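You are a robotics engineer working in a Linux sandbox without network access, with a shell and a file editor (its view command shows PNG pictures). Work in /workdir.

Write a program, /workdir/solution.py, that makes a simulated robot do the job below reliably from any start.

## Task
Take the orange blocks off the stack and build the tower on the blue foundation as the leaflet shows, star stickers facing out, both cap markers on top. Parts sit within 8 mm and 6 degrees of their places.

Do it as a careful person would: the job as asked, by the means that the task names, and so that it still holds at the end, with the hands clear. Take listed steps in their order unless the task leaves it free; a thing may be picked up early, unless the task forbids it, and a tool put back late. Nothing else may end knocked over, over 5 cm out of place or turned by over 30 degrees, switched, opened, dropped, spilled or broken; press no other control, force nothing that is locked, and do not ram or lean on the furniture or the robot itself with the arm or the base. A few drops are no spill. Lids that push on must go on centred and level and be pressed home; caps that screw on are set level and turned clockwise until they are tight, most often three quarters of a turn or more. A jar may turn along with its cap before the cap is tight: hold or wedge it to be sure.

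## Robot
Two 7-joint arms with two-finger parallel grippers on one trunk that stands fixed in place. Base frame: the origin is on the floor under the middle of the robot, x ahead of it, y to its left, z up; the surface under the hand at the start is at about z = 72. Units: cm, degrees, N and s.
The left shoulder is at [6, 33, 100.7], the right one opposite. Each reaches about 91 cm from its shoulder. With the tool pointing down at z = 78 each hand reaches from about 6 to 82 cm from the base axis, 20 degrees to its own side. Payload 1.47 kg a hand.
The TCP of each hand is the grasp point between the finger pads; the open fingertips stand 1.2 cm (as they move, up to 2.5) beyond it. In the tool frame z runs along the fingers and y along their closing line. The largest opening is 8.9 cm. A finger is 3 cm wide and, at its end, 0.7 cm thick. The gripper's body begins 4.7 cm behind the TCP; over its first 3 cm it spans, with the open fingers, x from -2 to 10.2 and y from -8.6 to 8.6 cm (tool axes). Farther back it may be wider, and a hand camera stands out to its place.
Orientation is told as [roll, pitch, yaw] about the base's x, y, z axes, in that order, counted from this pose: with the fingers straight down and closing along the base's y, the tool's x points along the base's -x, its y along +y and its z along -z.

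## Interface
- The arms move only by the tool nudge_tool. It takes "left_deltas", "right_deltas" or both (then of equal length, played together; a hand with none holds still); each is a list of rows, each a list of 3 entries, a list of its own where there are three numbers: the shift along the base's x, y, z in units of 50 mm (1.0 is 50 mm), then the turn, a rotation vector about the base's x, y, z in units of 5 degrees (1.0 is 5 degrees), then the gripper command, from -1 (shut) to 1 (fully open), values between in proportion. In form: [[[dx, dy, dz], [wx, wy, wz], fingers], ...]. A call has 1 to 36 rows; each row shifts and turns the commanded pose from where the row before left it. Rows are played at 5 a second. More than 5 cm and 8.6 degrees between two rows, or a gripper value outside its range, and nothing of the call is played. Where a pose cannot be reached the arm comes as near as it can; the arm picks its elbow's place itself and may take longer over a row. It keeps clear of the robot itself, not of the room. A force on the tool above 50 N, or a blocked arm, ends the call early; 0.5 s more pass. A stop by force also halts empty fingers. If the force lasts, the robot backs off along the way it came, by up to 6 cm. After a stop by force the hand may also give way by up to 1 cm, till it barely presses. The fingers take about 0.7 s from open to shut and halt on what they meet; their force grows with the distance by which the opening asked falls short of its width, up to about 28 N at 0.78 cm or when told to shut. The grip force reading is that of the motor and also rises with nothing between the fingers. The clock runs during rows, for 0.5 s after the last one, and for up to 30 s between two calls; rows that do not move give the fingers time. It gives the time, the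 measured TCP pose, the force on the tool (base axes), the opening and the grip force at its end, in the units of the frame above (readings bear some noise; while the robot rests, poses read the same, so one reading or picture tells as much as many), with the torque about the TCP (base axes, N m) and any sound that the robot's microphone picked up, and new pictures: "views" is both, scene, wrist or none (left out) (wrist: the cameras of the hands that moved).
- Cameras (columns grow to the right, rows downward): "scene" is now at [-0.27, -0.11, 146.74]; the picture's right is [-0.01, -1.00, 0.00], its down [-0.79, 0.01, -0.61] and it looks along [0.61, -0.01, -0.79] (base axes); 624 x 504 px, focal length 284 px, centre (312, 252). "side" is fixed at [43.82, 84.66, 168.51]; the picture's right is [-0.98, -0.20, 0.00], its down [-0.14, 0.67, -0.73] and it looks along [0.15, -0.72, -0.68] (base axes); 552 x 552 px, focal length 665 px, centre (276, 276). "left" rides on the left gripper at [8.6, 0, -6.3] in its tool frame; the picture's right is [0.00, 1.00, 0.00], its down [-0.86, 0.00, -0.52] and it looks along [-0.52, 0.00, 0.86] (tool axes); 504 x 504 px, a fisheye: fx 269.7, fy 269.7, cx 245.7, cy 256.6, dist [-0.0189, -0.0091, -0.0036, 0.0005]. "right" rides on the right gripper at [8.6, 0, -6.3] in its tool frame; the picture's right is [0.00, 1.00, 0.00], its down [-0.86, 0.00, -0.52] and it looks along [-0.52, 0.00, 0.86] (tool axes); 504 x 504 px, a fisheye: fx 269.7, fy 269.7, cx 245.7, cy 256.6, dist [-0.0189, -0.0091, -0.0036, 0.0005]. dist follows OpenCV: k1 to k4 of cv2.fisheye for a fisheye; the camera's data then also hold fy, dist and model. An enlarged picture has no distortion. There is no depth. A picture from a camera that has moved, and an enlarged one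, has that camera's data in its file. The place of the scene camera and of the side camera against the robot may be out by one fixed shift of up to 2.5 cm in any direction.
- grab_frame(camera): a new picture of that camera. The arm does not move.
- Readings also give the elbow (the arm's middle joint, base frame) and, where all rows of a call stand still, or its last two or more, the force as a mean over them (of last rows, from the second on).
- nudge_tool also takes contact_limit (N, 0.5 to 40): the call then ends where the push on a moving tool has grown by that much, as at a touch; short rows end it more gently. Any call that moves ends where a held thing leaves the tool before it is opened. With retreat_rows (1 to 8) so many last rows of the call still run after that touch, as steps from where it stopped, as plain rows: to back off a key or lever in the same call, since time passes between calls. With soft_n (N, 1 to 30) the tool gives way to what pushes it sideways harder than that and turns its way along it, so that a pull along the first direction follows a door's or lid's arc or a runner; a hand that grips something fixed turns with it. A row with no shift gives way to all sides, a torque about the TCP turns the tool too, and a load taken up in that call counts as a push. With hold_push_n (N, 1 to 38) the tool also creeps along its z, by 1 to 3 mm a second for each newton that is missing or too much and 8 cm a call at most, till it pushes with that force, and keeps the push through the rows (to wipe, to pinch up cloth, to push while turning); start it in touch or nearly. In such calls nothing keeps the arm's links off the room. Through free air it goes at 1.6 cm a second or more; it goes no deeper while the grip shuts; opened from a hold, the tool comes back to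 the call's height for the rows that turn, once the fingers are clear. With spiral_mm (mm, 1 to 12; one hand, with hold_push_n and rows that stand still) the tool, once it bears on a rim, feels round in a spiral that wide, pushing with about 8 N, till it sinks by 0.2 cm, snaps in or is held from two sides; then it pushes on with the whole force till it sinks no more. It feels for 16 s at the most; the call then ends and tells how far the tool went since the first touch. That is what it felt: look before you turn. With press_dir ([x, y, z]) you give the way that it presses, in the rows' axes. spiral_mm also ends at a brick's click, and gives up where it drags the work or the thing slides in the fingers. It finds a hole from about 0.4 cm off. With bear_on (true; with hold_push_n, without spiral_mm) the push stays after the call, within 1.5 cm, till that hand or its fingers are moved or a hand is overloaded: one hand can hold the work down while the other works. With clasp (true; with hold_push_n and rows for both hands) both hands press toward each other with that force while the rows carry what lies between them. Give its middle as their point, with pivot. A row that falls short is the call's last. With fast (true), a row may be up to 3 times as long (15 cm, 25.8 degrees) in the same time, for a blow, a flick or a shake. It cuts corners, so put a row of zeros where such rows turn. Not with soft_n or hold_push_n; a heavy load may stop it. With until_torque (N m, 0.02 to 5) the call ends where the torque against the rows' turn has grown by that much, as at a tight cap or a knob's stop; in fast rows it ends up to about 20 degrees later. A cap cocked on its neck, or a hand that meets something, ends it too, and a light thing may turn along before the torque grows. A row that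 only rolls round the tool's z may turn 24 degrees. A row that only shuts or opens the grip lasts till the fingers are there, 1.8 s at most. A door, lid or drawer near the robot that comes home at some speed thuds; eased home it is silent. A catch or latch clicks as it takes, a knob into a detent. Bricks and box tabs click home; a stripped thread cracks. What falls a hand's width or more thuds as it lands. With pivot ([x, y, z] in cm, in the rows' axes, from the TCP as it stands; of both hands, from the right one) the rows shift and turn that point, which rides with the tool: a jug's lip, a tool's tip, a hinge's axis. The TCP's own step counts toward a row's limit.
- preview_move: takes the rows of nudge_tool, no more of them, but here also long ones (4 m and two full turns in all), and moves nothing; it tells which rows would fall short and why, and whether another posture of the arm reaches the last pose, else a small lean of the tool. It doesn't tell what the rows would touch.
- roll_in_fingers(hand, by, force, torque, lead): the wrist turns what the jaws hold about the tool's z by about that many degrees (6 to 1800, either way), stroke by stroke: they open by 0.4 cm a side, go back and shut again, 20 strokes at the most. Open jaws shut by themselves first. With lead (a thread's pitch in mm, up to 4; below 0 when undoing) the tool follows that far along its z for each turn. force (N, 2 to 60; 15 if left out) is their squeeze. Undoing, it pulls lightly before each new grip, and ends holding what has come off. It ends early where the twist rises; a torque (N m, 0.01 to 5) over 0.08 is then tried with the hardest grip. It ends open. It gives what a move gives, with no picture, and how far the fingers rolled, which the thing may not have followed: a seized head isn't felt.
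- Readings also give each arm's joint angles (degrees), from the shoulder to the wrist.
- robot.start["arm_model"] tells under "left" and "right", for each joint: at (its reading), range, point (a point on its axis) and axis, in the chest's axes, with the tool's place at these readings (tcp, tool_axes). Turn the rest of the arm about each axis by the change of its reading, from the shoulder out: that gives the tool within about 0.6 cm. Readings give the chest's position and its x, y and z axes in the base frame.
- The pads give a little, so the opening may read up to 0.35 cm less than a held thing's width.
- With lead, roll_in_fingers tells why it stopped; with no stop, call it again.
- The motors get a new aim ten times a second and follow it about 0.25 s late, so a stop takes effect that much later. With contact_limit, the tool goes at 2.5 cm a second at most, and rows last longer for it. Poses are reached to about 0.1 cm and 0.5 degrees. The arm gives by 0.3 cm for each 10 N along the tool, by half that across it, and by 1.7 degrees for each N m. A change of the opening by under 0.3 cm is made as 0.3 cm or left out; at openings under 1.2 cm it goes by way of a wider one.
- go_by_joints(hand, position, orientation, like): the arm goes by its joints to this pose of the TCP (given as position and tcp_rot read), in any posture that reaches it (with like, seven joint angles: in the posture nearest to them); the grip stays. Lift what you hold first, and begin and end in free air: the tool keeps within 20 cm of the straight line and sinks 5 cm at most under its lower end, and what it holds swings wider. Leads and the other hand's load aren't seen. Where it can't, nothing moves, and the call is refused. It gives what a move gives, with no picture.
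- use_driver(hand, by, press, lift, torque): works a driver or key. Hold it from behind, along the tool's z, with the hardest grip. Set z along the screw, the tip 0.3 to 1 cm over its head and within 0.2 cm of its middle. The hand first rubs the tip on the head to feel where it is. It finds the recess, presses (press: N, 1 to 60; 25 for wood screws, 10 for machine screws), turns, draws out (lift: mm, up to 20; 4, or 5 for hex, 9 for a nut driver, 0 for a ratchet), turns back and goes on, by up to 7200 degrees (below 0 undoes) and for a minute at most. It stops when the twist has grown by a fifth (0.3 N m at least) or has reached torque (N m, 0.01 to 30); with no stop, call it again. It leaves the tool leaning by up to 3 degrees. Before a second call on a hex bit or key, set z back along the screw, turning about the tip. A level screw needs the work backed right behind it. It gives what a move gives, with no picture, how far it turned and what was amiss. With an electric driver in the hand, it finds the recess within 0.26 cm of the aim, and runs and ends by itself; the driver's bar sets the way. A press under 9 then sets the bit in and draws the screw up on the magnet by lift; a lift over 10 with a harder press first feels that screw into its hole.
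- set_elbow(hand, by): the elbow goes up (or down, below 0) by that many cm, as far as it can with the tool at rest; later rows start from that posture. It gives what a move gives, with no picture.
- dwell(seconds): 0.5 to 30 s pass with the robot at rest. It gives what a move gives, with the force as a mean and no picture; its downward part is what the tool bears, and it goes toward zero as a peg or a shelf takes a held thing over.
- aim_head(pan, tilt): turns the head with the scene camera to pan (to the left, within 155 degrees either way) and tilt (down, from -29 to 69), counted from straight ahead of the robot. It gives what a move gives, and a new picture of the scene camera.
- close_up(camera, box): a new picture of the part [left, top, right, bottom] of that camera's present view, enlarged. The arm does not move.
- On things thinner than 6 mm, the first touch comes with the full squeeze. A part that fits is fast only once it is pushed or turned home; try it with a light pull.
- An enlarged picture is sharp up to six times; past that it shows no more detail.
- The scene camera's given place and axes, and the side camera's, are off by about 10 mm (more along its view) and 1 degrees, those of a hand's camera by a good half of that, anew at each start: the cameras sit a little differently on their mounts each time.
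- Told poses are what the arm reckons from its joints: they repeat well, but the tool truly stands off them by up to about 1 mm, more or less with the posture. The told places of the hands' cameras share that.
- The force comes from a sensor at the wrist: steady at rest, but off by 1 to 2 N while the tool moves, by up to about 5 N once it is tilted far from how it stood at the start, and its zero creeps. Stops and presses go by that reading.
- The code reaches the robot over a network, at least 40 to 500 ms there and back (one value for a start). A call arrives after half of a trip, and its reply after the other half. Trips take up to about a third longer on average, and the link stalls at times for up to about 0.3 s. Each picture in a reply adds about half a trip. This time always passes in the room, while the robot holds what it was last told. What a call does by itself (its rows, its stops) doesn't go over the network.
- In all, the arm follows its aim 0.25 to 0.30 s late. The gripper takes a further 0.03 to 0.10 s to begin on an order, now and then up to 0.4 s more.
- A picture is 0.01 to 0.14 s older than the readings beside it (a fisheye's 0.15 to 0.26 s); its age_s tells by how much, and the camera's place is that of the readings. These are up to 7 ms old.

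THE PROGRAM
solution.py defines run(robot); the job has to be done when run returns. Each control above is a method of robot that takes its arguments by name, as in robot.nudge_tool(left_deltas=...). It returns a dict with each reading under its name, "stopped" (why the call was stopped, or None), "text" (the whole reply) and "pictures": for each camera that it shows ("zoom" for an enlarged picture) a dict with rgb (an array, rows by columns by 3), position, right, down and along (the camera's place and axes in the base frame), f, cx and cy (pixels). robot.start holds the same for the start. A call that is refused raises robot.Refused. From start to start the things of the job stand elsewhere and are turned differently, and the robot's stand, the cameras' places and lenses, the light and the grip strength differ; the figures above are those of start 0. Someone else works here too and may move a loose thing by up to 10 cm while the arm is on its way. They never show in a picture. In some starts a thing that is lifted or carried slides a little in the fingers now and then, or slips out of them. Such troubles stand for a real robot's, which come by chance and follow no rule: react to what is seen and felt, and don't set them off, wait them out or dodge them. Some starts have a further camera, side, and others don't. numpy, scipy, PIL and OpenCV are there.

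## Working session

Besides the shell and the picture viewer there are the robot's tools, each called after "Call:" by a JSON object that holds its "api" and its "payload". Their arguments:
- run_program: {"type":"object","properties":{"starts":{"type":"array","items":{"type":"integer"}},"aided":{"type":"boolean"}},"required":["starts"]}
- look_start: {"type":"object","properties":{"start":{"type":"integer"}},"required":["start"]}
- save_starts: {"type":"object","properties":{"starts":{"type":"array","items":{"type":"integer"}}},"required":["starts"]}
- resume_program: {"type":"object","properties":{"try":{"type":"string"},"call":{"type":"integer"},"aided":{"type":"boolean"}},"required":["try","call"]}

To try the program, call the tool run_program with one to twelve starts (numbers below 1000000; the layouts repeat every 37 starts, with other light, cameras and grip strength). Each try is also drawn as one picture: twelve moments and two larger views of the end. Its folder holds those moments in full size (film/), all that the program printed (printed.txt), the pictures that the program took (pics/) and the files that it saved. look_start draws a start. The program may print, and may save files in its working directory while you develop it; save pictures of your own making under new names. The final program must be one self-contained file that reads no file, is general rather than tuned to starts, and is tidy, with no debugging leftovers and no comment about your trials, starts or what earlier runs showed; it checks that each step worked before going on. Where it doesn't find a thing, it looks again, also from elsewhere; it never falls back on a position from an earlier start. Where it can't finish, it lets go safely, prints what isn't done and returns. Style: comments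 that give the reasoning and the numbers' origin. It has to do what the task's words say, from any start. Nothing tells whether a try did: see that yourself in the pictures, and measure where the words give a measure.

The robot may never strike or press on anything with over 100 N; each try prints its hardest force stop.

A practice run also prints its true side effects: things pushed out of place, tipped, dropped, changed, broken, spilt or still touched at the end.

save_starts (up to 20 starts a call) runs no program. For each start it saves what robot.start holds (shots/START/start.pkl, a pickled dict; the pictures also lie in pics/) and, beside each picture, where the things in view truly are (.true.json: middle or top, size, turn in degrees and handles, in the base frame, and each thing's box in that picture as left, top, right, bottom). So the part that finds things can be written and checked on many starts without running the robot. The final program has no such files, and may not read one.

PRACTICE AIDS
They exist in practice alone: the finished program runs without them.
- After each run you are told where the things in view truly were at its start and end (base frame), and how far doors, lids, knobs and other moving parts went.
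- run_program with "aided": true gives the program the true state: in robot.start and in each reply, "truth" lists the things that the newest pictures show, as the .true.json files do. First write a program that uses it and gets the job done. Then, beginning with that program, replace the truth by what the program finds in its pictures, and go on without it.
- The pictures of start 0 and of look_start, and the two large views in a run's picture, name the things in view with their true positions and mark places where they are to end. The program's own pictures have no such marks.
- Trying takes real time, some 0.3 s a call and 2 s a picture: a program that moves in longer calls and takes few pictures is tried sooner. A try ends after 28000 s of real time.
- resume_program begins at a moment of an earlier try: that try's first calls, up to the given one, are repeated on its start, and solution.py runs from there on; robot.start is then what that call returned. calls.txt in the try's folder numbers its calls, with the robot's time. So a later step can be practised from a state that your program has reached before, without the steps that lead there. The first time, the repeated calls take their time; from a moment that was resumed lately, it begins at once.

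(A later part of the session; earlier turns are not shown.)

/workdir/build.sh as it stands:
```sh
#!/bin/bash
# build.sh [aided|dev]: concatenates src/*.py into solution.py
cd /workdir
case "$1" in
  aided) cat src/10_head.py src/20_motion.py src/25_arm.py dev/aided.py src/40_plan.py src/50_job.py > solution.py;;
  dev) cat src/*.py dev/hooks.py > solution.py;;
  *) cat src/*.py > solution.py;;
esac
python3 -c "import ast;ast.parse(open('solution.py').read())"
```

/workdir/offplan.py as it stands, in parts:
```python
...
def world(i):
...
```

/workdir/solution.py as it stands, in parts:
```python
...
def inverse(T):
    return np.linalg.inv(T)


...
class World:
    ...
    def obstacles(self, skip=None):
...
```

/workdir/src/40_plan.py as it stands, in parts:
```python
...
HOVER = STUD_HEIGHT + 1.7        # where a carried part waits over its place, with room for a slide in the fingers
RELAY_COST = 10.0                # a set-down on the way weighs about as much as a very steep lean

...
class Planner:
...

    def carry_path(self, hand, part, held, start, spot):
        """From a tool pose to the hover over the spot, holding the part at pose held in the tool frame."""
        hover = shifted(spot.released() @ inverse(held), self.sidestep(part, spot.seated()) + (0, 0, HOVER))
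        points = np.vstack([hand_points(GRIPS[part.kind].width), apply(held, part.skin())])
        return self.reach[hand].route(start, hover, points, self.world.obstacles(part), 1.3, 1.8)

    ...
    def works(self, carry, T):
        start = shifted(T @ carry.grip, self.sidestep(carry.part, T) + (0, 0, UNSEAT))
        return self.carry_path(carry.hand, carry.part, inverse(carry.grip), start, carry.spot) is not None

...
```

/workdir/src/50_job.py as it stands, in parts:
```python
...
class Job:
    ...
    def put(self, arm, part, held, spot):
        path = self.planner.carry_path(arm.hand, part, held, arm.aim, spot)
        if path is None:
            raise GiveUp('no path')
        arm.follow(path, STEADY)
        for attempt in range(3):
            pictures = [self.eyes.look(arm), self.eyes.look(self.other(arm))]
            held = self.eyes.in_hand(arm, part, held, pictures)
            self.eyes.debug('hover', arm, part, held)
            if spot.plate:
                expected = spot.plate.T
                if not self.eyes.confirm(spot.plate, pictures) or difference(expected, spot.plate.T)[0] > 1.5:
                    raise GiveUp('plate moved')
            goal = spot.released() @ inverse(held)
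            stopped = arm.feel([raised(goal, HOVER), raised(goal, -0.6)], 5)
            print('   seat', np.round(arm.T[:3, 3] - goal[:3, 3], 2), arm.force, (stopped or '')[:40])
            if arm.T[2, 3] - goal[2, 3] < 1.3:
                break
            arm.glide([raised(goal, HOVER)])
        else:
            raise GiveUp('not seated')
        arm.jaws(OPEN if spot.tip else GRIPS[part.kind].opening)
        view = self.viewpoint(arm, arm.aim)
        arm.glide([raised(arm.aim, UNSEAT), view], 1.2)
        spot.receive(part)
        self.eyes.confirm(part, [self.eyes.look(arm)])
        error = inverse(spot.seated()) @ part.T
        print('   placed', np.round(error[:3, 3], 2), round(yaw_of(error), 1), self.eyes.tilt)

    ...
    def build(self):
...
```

Call:
{"api": "run_program", "payload": {"starts": [5,29,7], "aided": true}}

```text
start 5: the program ran to its end; ended at 335 s after 128 calls; force stops 0; side effects: tower block7 is still touched; picture: runs/012_start5/film.png
truly, at the start (base frame, cm): foundation plate middle [73.8, -11.6, 74.8], turned -170.0 degrees; practice block middle [50.1, 37.5, 91.5], turned -89.0 degrees; practice block middle [70.7, 37.7, 91.5], turned -89.0 degrees; practice block middle [50.0, 47.8, 91.5], turned -89.0 degrees; practice block middle [70.6, 48.0, 91.5], turned -89.0 degrees; practice block middle [50.1, 37.5, 81.3], turned -89.0 degrees; practice block middle [70.7, 37.7, 81.3], turned -89.0 degrees; practice block middle [50.0, 47.8, 81.3], turned -89.0 degrees; practice block middle [70.6, 48.0, 81.3], turned -89.0 degrees; starred practice block middle [50.2, 27.2, 81.3], turned -89.0 degrees; starred practice block middle [70.8, 27.4, 81.3], turned -89.0 degrees; cap marker middle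 [55.1, -40.2, 76.7], turned -89.0 degrees; cap marker middle [69.7, -49.1, 76.7], turned 92.0 degrees
truly, at the end (base frame, cm): foundation plate middle [73.8, -11.6, 74.8], turned -170.0 degrees; practice block middle [89.0, -8.7, 81.3], turned -170.0 degrees; practice block middle [78.9, -10.8, 81.3], turned -171.0 degrees; practice block middle [58.6, -14.3, 81.3], turned -171.0 degrees; practice block middle [68.6, -12.5, 81.3], turned -171.0 degrees; practice block middle [84.8, -14.9, 91.5], turned -80.0 degrees; practice block middle [62.8, -8.4, 91.5], turned -80.0 degrees; practice block middle [83.1, -4.7, 91.5], turned -80.0 degrees; practice block middle [63.8, -15.2, 107.3], turned -81.0 degrees; starred practice block middle [50.2, 27.2, 81.3], turned -89.0 degrees; starred practice block middle [70.8, 27.4, 81.3], turned -89.0 degrees; cap marker middle [55.1, -40.2, 76.7], turned -89.0 degrees; cap marker middle [69.7, -49.1, 76.7], turned 92.0 degrees
28 [ 0.1  0.4 -1.9]
   in hand [-0.02  0.08 -0.08] yaw -0.3 tilt 0 model tilt 0.2 gap 5.28
   seat [ 0.05  0.13 -0.14] [-0.4  0.5 -0.1] stopped in row 12 (right hand): the forc
   placed [-0.22  0.02 -0.05] 0.0 0
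79s step 2, block 3 left lean 50 tip 0 [70.7 37.7 85.2] [ 78.9 -10.7  75. ]
   gripped 5.28 [ 1.5  1.1 -1.2]
   lifted 5.28 [ 1.7  1.2 -2.9]
   in hand [-0.14  0.05  0.07] yaw -0.8 tilt 0 model tilt 0.1 gap 5.28
   seat [ 0.04 -0.06 -0.02] [-1.7  0.2  2.4] stopped in row 15 (left hand): the force
   placed [ 0.1   0.01 -0.05] -1.0 0
115s step 2, block 2 left lean 30 tip 0 [70.6 48.  85.2] [ 68.7 -12.5  75. ]
   gripped 5.25 [ 0.8  0.7 -1.1]
   lifted 5.25 [ 1.   0.8 -2.9]
   in hand [-0.08  0.08  0.04] yaw -0.2 tilt 0 model tilt 0.2 gap 5.25
   seat [0.   0.   0.04] [-1.1 -0.2 -0.3] stopped in row 15 (left hand): the force
   placed [ 0.   -0.03 -0.05] 0.0 0
146s step 2, block 1 left lean 0 tip 0 [50.  47.8 85.2] [ 58.6 -14.3  75. ]
   gripped 5.28 [-0.8 -0.2 -0.6]
   lifted 5.28 [ 0.1 -0.2 -2.3]
   in hand [-0.06  0.1   0.07] yaw -0.2 tilt 0 model tilt 0.4 gap 5.28
   seat [0.09 0.01 0.02] [-0.1 -0.1 -2.1] stopped in row 15 (left hand): the force
   placed [ 0.02  0.01 -0.05] -1.0 0
184s step 3, block 2 left lean 60 tip 0 [50.  47.8 75. ] [83.  -4.7 85.2]
   gripped 5.28 [-3.4 -1.1  1.6]
   lifted 5.28 [-2.8 -1.1 -0.4]
   in hand [0.03 0.02 0.13] yaw -0.8 tilt 0 model tilt 0.2 gap 5.28
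   seat [ 0.06 -0.07 -0.03] [-3.6 -1.   1.8] stopped in row 12 (left hand): the force
   placed [ 0.04 -0.07 -0.05] -1.0 0
214s step 3, block 1 left lean 12 tip 0 [70.7 37.7 75. ] [62.8 -8.3 85.2]
   gripped 5.28 [-0.9 -0.3  1.9]
   lifted 5.28 [-0.7 -0.5 -2. ]
   in hand [-0.01  0.03  0.06] yaw -0.9 tilt 0 model tilt 0.2 gap 5.28
   seat [ 0.02 -0.05 -0.06] [-1.   0.1 -0.1] stopped in row 15 (left hand): the force
   placed [ 0.02 -0.09 -0.05] -1.0 0
250s step 4, block 2 right lean 40 tip 20 [50.1 37.5 75. ] [ 84.8 -14.9  85.2]
   gripped 5.28 [0.3 0.4 0.3]
   lifted 5.28 [ 0.1  0.4 -1.2]
   in hand [-0.08  0.08  0.05] yaw 0.3 tilt 20 model tilt 19.9 gap 5.28
   seat [-0.05  0.04 -0.02] [0.3 0.3 0.5] stopped in row 15 (right hand): the forc
   placed [-0.04 -0.01 -0.05] 0.0 0
298s step 4, block 1 left lean 40 tip 0 [70.6 48.  75. ] [ 64.6 -18.5  85.2]
   gripped 5.33 [-2.5 -0.7  0.8]
   lifted 5.33 [-2.  -0.5 -1.4]
   TROUBLE the left arm fell short of its goal by 12.6 cm and 1 degrees 5.33 [ 58.74 -15.86 114.04]
gave up: trouble while holding
done 335.1 real 471

start 29: the program ran to its end; ended at 304 s after 118 calls; force stops 0; side effects: tower block7 is still touched; picture: runs/012_start29/film.png
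truly, at the start (base frame, cm): foundation plate middle [52.5, -4.6, 74.8], turned -175.0 degrees; practice block middle [49.3, 29.7, 91.5], turned -79.0 degrees; practice block middle [69.5, 33.8, 91.5], turned -79.0 degrees; practice block middle [47.2, 39.8, 91.5], turned -79.0 degrees; practice block middle [67.5, 43.9, 91.5], turned -79.0 degrees; practice block middle [49.3, 29.7, 81.3], turned -79.0 degrees; practice block middle [69.5, 33.8, 81.3], turned -79.0 degrees; practice block middle [47.2, 39.8, 81.3], turned -79.0 degrees; practice block middle [67.5, 43.9, 81.3], turned -79.0 degrees; starred practice block middle [51.3, 19.6, 81.3], turned -79.0 degrees; starred practice block middle [71.5, 23.6, 81.3], turned -79.0 degrees; cap marker middle [43.1, -36.7, 76.7], turned 173.0 degrees; cap marker middle [57.2, -31.5, 76.7], turned 172.0 degrees
truly, at the end (base frame, cm): foundation plate middle [52.5, -4.6, 74.8], turned -175.0 degrees; practice block middle [57.6, -4.2, 81.3], turned -175.0 degrees; practice block middle [68.0, -3.3, 81.3], turned -174.0 degrees; practice block middle [47.4, -5.2, 81.3], turned -175.0 degrees; practice block middle [37.1, -6.0, 81.3], turned -175.0 degrees; practice block middle [41.9, -0.4, 91.5], turned -85.0 degrees; practice block middle [62.3, 1.4, 91.5], turned -84.0 degrees; practice block middle [42.8, -10.6, 91.5], turned -85.0 degrees; practice block middle [67.5, 43.9, 85.0], turned -79.0 degrees; starred practice block middle [51.3, 19.6, 81.3], turned -79.0 degrees; starred practice block middle [71.5, 23.6, 81.3], turned -79.0 degrees; cap marker middle [43.1, -36.7, 76.7], turned 173.0 degrees; cap marker middle [57.2, -31.5, 76.7], turned 172.0 degrees; stack plate middle [59.4, 31.7, 74.8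], turned -79.0 degrees
ck', 'cap', 'cap']
53s step 2, block 4 left lean 0 tip 0 [69.5 33.8 85.2] [67.9 -3.3 75. ]
   gripped 5.28 [0.1 0.4 0.1]
   lifted 5.28 [ 0.3  0.2 -1.9]
   in hand [-0.12 -0.01  0.02] yaw 0.8 tilt 0 model tilt 0.2 gap 5.28
   seat [ 0.06 -0.02  0.03] [ 0.   0.3 -1.4] stopped in row 12 (left hand): the force
   placed [ 0.06  0.1  -0.05] 1.0 0
93s step 2, block 3 left lean 0 tip 0 [49.3 29.7 85.2] [57.6 -4.2 75. ]
   gripped 5.33 [-0.2  0.2  2.5]
   lifted 5.33 [-0.1  0.2 -2. ]
   in hand [-0.12  0.04 -0.02] yaw 0.1 tilt 0 model tilt 0.1 gap 5.33
   seat [ 0.05 -0.03  0.01] [-0.3  0.1 -1.1] stopped in row 15 (left hand): the force
   placed [ 0.05 -0.03 -0.05] 0.0 0
126s step 2, block 2 left lean 0 tip 0 [47.2 39.8 85.2] [47.4 -5.  75. ]
   gripped 5.33 [ 0.6 -0.2  0.1]
   lifted 5.33 [ 0.2  0.1 -2.3]
   in hand [ 0.02 -0.07  0.01] yaw 0.0 tilt 0 model tilt 0.0 gap 5.33
   seat [ 0.01 -0.06  0.02] [ 0.1  0.1 -1.7] stopped in row 15 (left hand): the force
   placed [ 0.15  0.02 -0.05] 0.0 0
160s step 2, block 1 left lean 0 tip 0 [67.5 43.9 85.2] [37.1 -5.9 75. ]
   gripped 5.33 [-0.1  0.1  0.3]
   lifted 5.33 [-0.1  0.  -1.8]
   in hand [-0.1  -0.06 -0.01] yaw 0.6 tilt 0 model tilt 0.0 gap 5.33
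   seat [ 0.04 -0.12 -0.01] [-0.5 -0.2  0. ] stopped in row 15 (left hand): the force
   placed [ 0.05 -0.01 -0.05] 0.0 0
194s step 3, block 1 left lean 0 tip 0 [49.3 29.7 75. ] [41.8 -0.4 85.2]
   gripped 5.33 [ 0.  -0.2 -0.1]
   lifted 5.33 [ 0.  -0.2 -2.1]
   in hand [ 0.05 -0.01  0.04] yaw -0.1 tilt 0 model tilt 0.1 gap 5.33
   seat [ 0.08 -0.   -0.05] [-0.1 -0.2 -1.8] stopped in row 12 (left hand): the force
   placed [ 0.11 -0.04 -0.05] -0.0 0
223s step 3, block 2 left lean 0 tip 0 [69.5 33.8 75. ] [62.3  1.4 85.2]
   gripped 5.33 [-1.4 -0.1  4.6]
   lifted 5.33 [-0.3 -0.1 -2. ]
   in hand [-0.05 -0.06  0.08] yaw 0.7 tilt 0 model tilt 0.0 gap 5.33
   seat [-0.02 -0.06  0.02] [ 0.  -0.2 -0.2] stopped in row 15 (left hand): the force
   placed [-0.01 -0.03 -0.05] 1.0 0
253s step 4, block 1 left lean 0 tip 0 [47.2 39.8 75. ] [ 42.7 -10.6  85.2]
   gripped 5.33 [0.1 0.  0.5]
   lifted 5.33 [-0.6 -0.4 -2.2]
   in hand [0.12 0.03 0.02] yaw 0.3 tilt 0 model tilt 0.1 gap 5.33
   seat [ 0.05  0.01 -0.04] [-0.3 -0.3 -1.5] stopped in row 15 (left hand): the force
   placed [ 0.11  0.02 -0.05] -0.0 0
288s step 4, block 2 left lean 20 tip 0 [67.5 43.9 75. ] [63.2 -8.8 85.2]
   gripped 5.28 [-0.3 -0.1 -0.1]
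   lifted 5.28 [-0.6  0.  -2.2]
gave up: no path
done 303.9 real 416

start 7: the program ran to its end; ended at 455 s after 191 calls; force stops 0; side effects: none; picture: runs/012_start7/film.png
truly, at the start (base frame, cm): foundation plate middle [39.3, -8.5, 74.8], turned -104.0 degrees; practice block middle [41.4, 37.5, 91.5], turned -82.0 degrees; practice block middle [61.7, 40.8, 91.5], turned -83.0 degrees; practice block middle [39.6, 48.0, 91.5], turned -81.0 degrees; practice block middle [60.2, 51.0, 91.5], turned -81.0 degrees; practice block middle [41.2, 37.8, 81.3], turned -82.0 degrees; practice block middle [61.5, 40.7, 81.3], turned -82.0 degrees; practice block middle [39.5, 48.1, 81.3], turned -82.0 degrees; practice block middle [60.0, 50.9, 81.3], turned -82.0 degrees; starred practice block middle [42.5, 27.4, 81.3], turned -82.0 degrees; starred practice block middle [63.0, 30.5, 81.3], turned -82.0 degrees; cap marker middle [45.8, -45.9, 76.7], turned 44.0 degrees; cap marker middle [71.4, -8.0, 76.7], turned -64.0 degrees; stack plate middle [51.2, 39.1, 74.8], turned -82.0 degrees
truly, at the end (base frame, cm): foundation plate middle [39.3, -8.5, 74.8], turned -104.0 degrees; practice block middle [35.6, -23.4, 81.3], turned -104.0 degrees; practice block middle [38.0, -13.5, 81.3], turned -104.0 degrees; practice block middle [40.6, -3.5, 81.3], turned -104.0 degrees; practice block middle [43.1, 6.4, 81.3], turned -104.0 degrees; practice block middle [36.9, 2.7, 91.5], turned 166.0 degrees; practice block middle [46.9, 0.2, 91.5], turned 166.0 degrees; practice block middle [31.9, -17.2, 91.5], turned 166.0 degrees; practice block middle [41.9, -19.7, 91.5], turned 167.0 degrees; starred practice block middle [34.4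, -7.3, 101.7], turned 166.0 degrees; starred practice block middle [44.3, -9.8, 101.7], turned -14.0 degrees; cap marker middle [45.6, -4.8, 110.2], turned 76.0 degrees; cap marker middle [33.0, -12.2, 110.2], turned -14.0 degrees
ap 5.31
   seat [ 0.03 -0.   -0.03] [ 0.  -0.7 -1.8] stopped in row 12 (left hand): the force
   placed [ 0.01  0.11 -0.05] -0.0 0
208s step 3, block 1 left lean 0 tip 0 [39.5 48.1 75. ] [ 31.8 -17.2  85.2]
   gripped 5.28 [-0.4 -0.1 -0.4]
   lifted 5.28 [-0.7 -0.5 -2.1]
   in hand [0.01 0.02 0.08] yaw 0.2 tilt 0 model tilt 0.1 gap 5.28
   seat [ 0.05 -0.01  0.04] [-0.5 -0.7 -1.9] stopped in row 15 (left hand): the force
   placed [-0.07  0.07 -0.05] -0.0 0
242s step 4, block 2 left lean 0 tip 0 [61.5 40.7 75. ] [46.8  0.2 85.2]
   gripped 5.31 [-0.2 -0.4  0.3]
   lifted 5.31 [ 0.  -0.6 -1.6]
   in hand [ 0.1  -0.04  0.09] yaw 0.7 tilt 0 model tilt 0.1 gap 5.31
   seat [ 0.06 -0.03 -0.  ] [-0.1 -1.  -1.7] stopped in row 15 (left hand): the force
   placed [ 0.02  0.12 -0.05] -0.0 0
275s step 4, block 1 left lean 0 tip 0 [60.  50.9 75. ] [ 41.8 -19.7  85.2]
   gripped 5.31 [-0.3 -0.7 -0.3]
   lifted 5.31 [-0.3 -0.7 -2. ]
   in hand [-0.11 -0.06  0.05] yaw 0.3 tilt 0 model tilt 0.2 gap 5.31
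   seat [-0.    0.06  0.01] [ 0.  -0.3 -1.5] stopped in row 16 (left hand): the force
   placed [-0.06  0.08 -0.05] 1.0 0
309s step 5, back starred block left lean 0 tip 0 [42.5 27.4 75. ] [34.3 -7.3 95.4]
   gripped 5.31 [ 0.4 -0.8  0. ]
   lifted 5.31 [-0.3 -0.4 -1.8]
   in hand [ 0.06 -0.04  0.11] yaw 0.0 tilt 0 model tilt 0.3 gap 5.31
   seat [ 0.05 -0.06  0.02] [ 0.  -0.5 -1.8] stopped in row 12 (left hand): the force
   placed [ 0.02  0.11 -0.05] -0.0 0
340s step 5, front starred block left lean 0 tip 0 [63.  30.5 75. ] [44.3 -9.7 95.4]
   gripped 5.31 [ 0.1 -0.7 -0.5]
   lifted 5.31 [-0.3 -0.5 -2. ]
   in hand [ 0.13 -0.    0.01] yaw 0.0 tilt 0 model tilt 0.0 gap 5.31
   seat [-0.01 -0.01 -0.1 ] [-0.6 -0.8 -1.8] stopped in row 15 (left hand): the force
   placed [-0.05 -0.02 -0.05] 0.0 0
375s step 6, front cap right lean 0 tip 0 [ 45.8 -45.9  72. ] [ 45.5  -4.7 105.6]
   gripped 0.81 [0.3 0.2 0.3]
   lifted 0.81 [ 0.1 -0.2 -0.6]
   in hand [ 0.   -0.03 -0.01] yaw -0.1 tilt 0 model tilt 0.1 gap 0.81
   seat [ 0.02  0.01 -0.13] [0.  0.  0.4] stopped in row 12 (right hand): the forc
   placed [-0.04 -0.07 -0.1 ] 0.0 0
408s step 6, back cap right lean 40 tip 0 [71.4 -8.  72. ] [ 33.1 -12.3 105.6]
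   gripped 0.81 [-0.4  0.2  0.3]
   lifted 0.81 [-0.1 -0.2 -1.1]
   in hand [ 0.   -0.04 -0.03] yaw 0.1 tilt 0 model tilt 0.2 gap 0.81
   seat [-0.08  0.02 -0.15] [ 0.4 -0.2  0.4] stopped in row 12 (right hand): the forc
   placed [ 0.04  0.07 -0.1 ] 0.0 0
done 455.0 real 698
```

View /workdir/runs/012_start5/film.png

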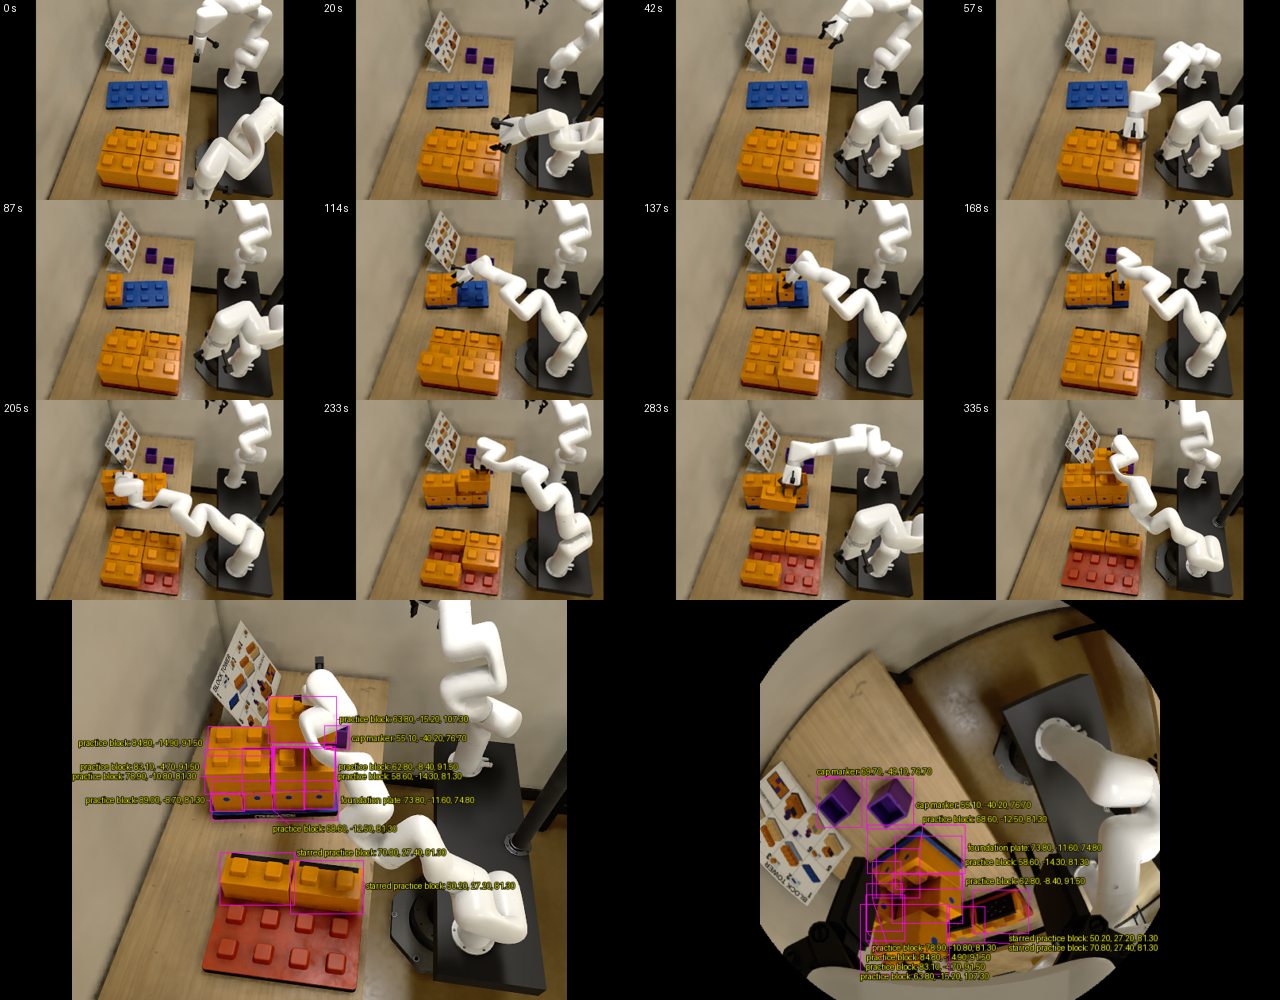

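```bash
cd /workdir && tail -12 runs/012_start5/calls.txt; head -12 runs/012_start5/printed.txt; ls runs/012_start5/film
```

```text
117 297.9 s dwell
118 302.8 s nudge_tool
119 307.8 s nudge_tool
120 312.8 s nudge_tool
121 317.6 s nudge_tool
122 317.7 s grab_frame
123 322.2 s nudge_tool
124 323.7 s nudge_tool
125 325.5 s nudge_tool
126 330.6 s nudge_tool
127 334.0 s nudge_tool
128 335.1 s dwell
found ['foundation', 'block', 'block', 'block', 'block', 'block', 'block', 'block', 'block', 'block', 'block', 'cap', 'cap']
48s step 2, block 4 right lean 50 tip 0 [50.1 37.5 85.2] [89.  -8.9 75. ]
   gripped 5.28 [-0.3  0.6  2.6]
   lifted 5.28 [ 0.1  0.4 -1.9]
   in hand [-0.02  0.08 -0.08] yaw -0.3 tilt 0 model tilt 0.2 gap 5.28
   seat [ 0.05  0.13 -0.14] [-0.4  0.5 -0.1] stopped in row 12 (right hand): the forc
   placed [-0.22  0.02 -0.05] 0.0 0
79s step 2, block 3 left lean 50 tip 0 [70.7 37.7 85.2] [ 78.9 -10.7  75. ]
   gripped 5.28 [ 1.5  1.1 -1.2]
   lifted 5.28 [ 1.7  1.2 -2.9]
   in hand [-0.14  0.05  0.07] yaw -0.8 tilt 0 model tilt 0.1 gap 5.28
   seat [ 0.04 -0.06 -0.02] [-1.7  0.2  2.4] stopped in row 15 (left hand): the force
00_0s.png
01_20s.png
02_42s.png
03_57s.png
04_87s.png
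05_114s.png
06_137s.png
07_168s.png
08_205s.png
09_233s.png
10_283s.png
11_335s.png
```

```bash
cd /workdir && python3 - <<'E'
p='/workdir/src/40_plan.py'; s=open(p).read()
s=s.replace("def carry_path(self, hand, part, held, start, spot):","def carry_path(self, hand, part, held, start, spot, margin):")
s=s.replace("self.world.obstacles(part), 1.3, 1.8)","self.world.obstacles(part), margin, 1.5)")
s=s.replace("inverse(carry.grip), start, carry.spot) is not None","inverse(carry.grip), start, carry.spot, MARGINS[0]) is not None")
s=s.replace("RELAY_COST = 10.0 ","MARGINS = (1.6, 1.1, 0.6)        # room round a carried part: as planned, and what may be given up on the way\nRELAY_COST = 10.0 ")
open(p,'w').write(s)
p='/workdir/src/50_job.py'; s=open(p).read()
s=s.replace("""        path = self.planner.carry_path(arm.hand, part, held, arm.aim, spot)
""","""        paths = (self.planner.carry_path(arm.hand, part, held, arm.aim, spot, margin) for margin in MARGINS)
        path = next((path for path in paths if path is not None), None)
""")
open(p,'w').write(s)
E
cat > dev/log.py <<'E'

import json as _json
class Logged:
    def __init__(s,robot):
        s.r=robot; s.start=robot.start; s.Refused=robot.Refused; s.f=open('log.jsonl','w'); s.n=0
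    def __getattr__(s,name):
        def call(**k):
            r=getattr(s.r,name)(**k); s.n+=1
            rec={a:b for a,b in r.items() if a not in('pictures','text','truth')}
            rec['extra']=[x for x in r['text'].split('\n') if not x.startswith(('left_','right_','t:','chest','head'))]
            rec['truth']=[(t['name'],t['centre'],t['yaw'],t['tilt']) for t in r.get('truth') or []]
            s.f.write(_json.dumps(dict(n=s.n,call=name,args=k,reply=rec),default=lambda o:np.asarray(o).tolist())+'\n'); s.f.flush()
            return r
        return call
_run=run
def run(robot):
    import sys
    out=sys.stdout; 
    with open('out.txt','w',buffering=1) as f, contextlib.redirect_stdout(f):
        try: _run(Logged(robot))
        except Exception:
            import traceback; print(traceback.format_exc())
    print('\n'.join(l[:200] for l in open('out.txt').read().split('\n') if any(w in l for w in('TROUBLE','MOVED','gave','done','Error','lost','not ')))[-900:])
E
sed -i 's#src/40_plan.py src/50_job.py > solution.py#src/40_plan.py src/50_job.py dev/log.py > solution.py#' build.sh && ./build.sh aided && python3 offplan.py | grep -E "FAIL|t[0-9]|>"
```

```text
5  R50 L50 L30 L0 | R40t16 L30 | L60 L12 | L60 L50 | R30 R40 | 22.7s
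12  L50 L20 L0 L0 | R50 L0 | R50 L0 | R20 L0> R40 | L30 R30 | 6.7s
13  cap R0>[53. -2.] R20 L30 L0 L0 | R12 L20 | R40 L0 | R0 R40 | R0 R0 | 9.6s
14  R40 L40 L20 L0 | L50t8 R30 | L50 L12 | L50 L40 | R40 R20 | 30.0s
15  R50 L30 L0 L0 | L0 R50 | L0 L0> R12 | L0> R30 R20 | R30 L40 | 5.6s
25  R50 L40 L20 L0 | R50t8 L0 | R50t4 L20 | R40 L0> R50 | R40 R40 | 28.7s
```

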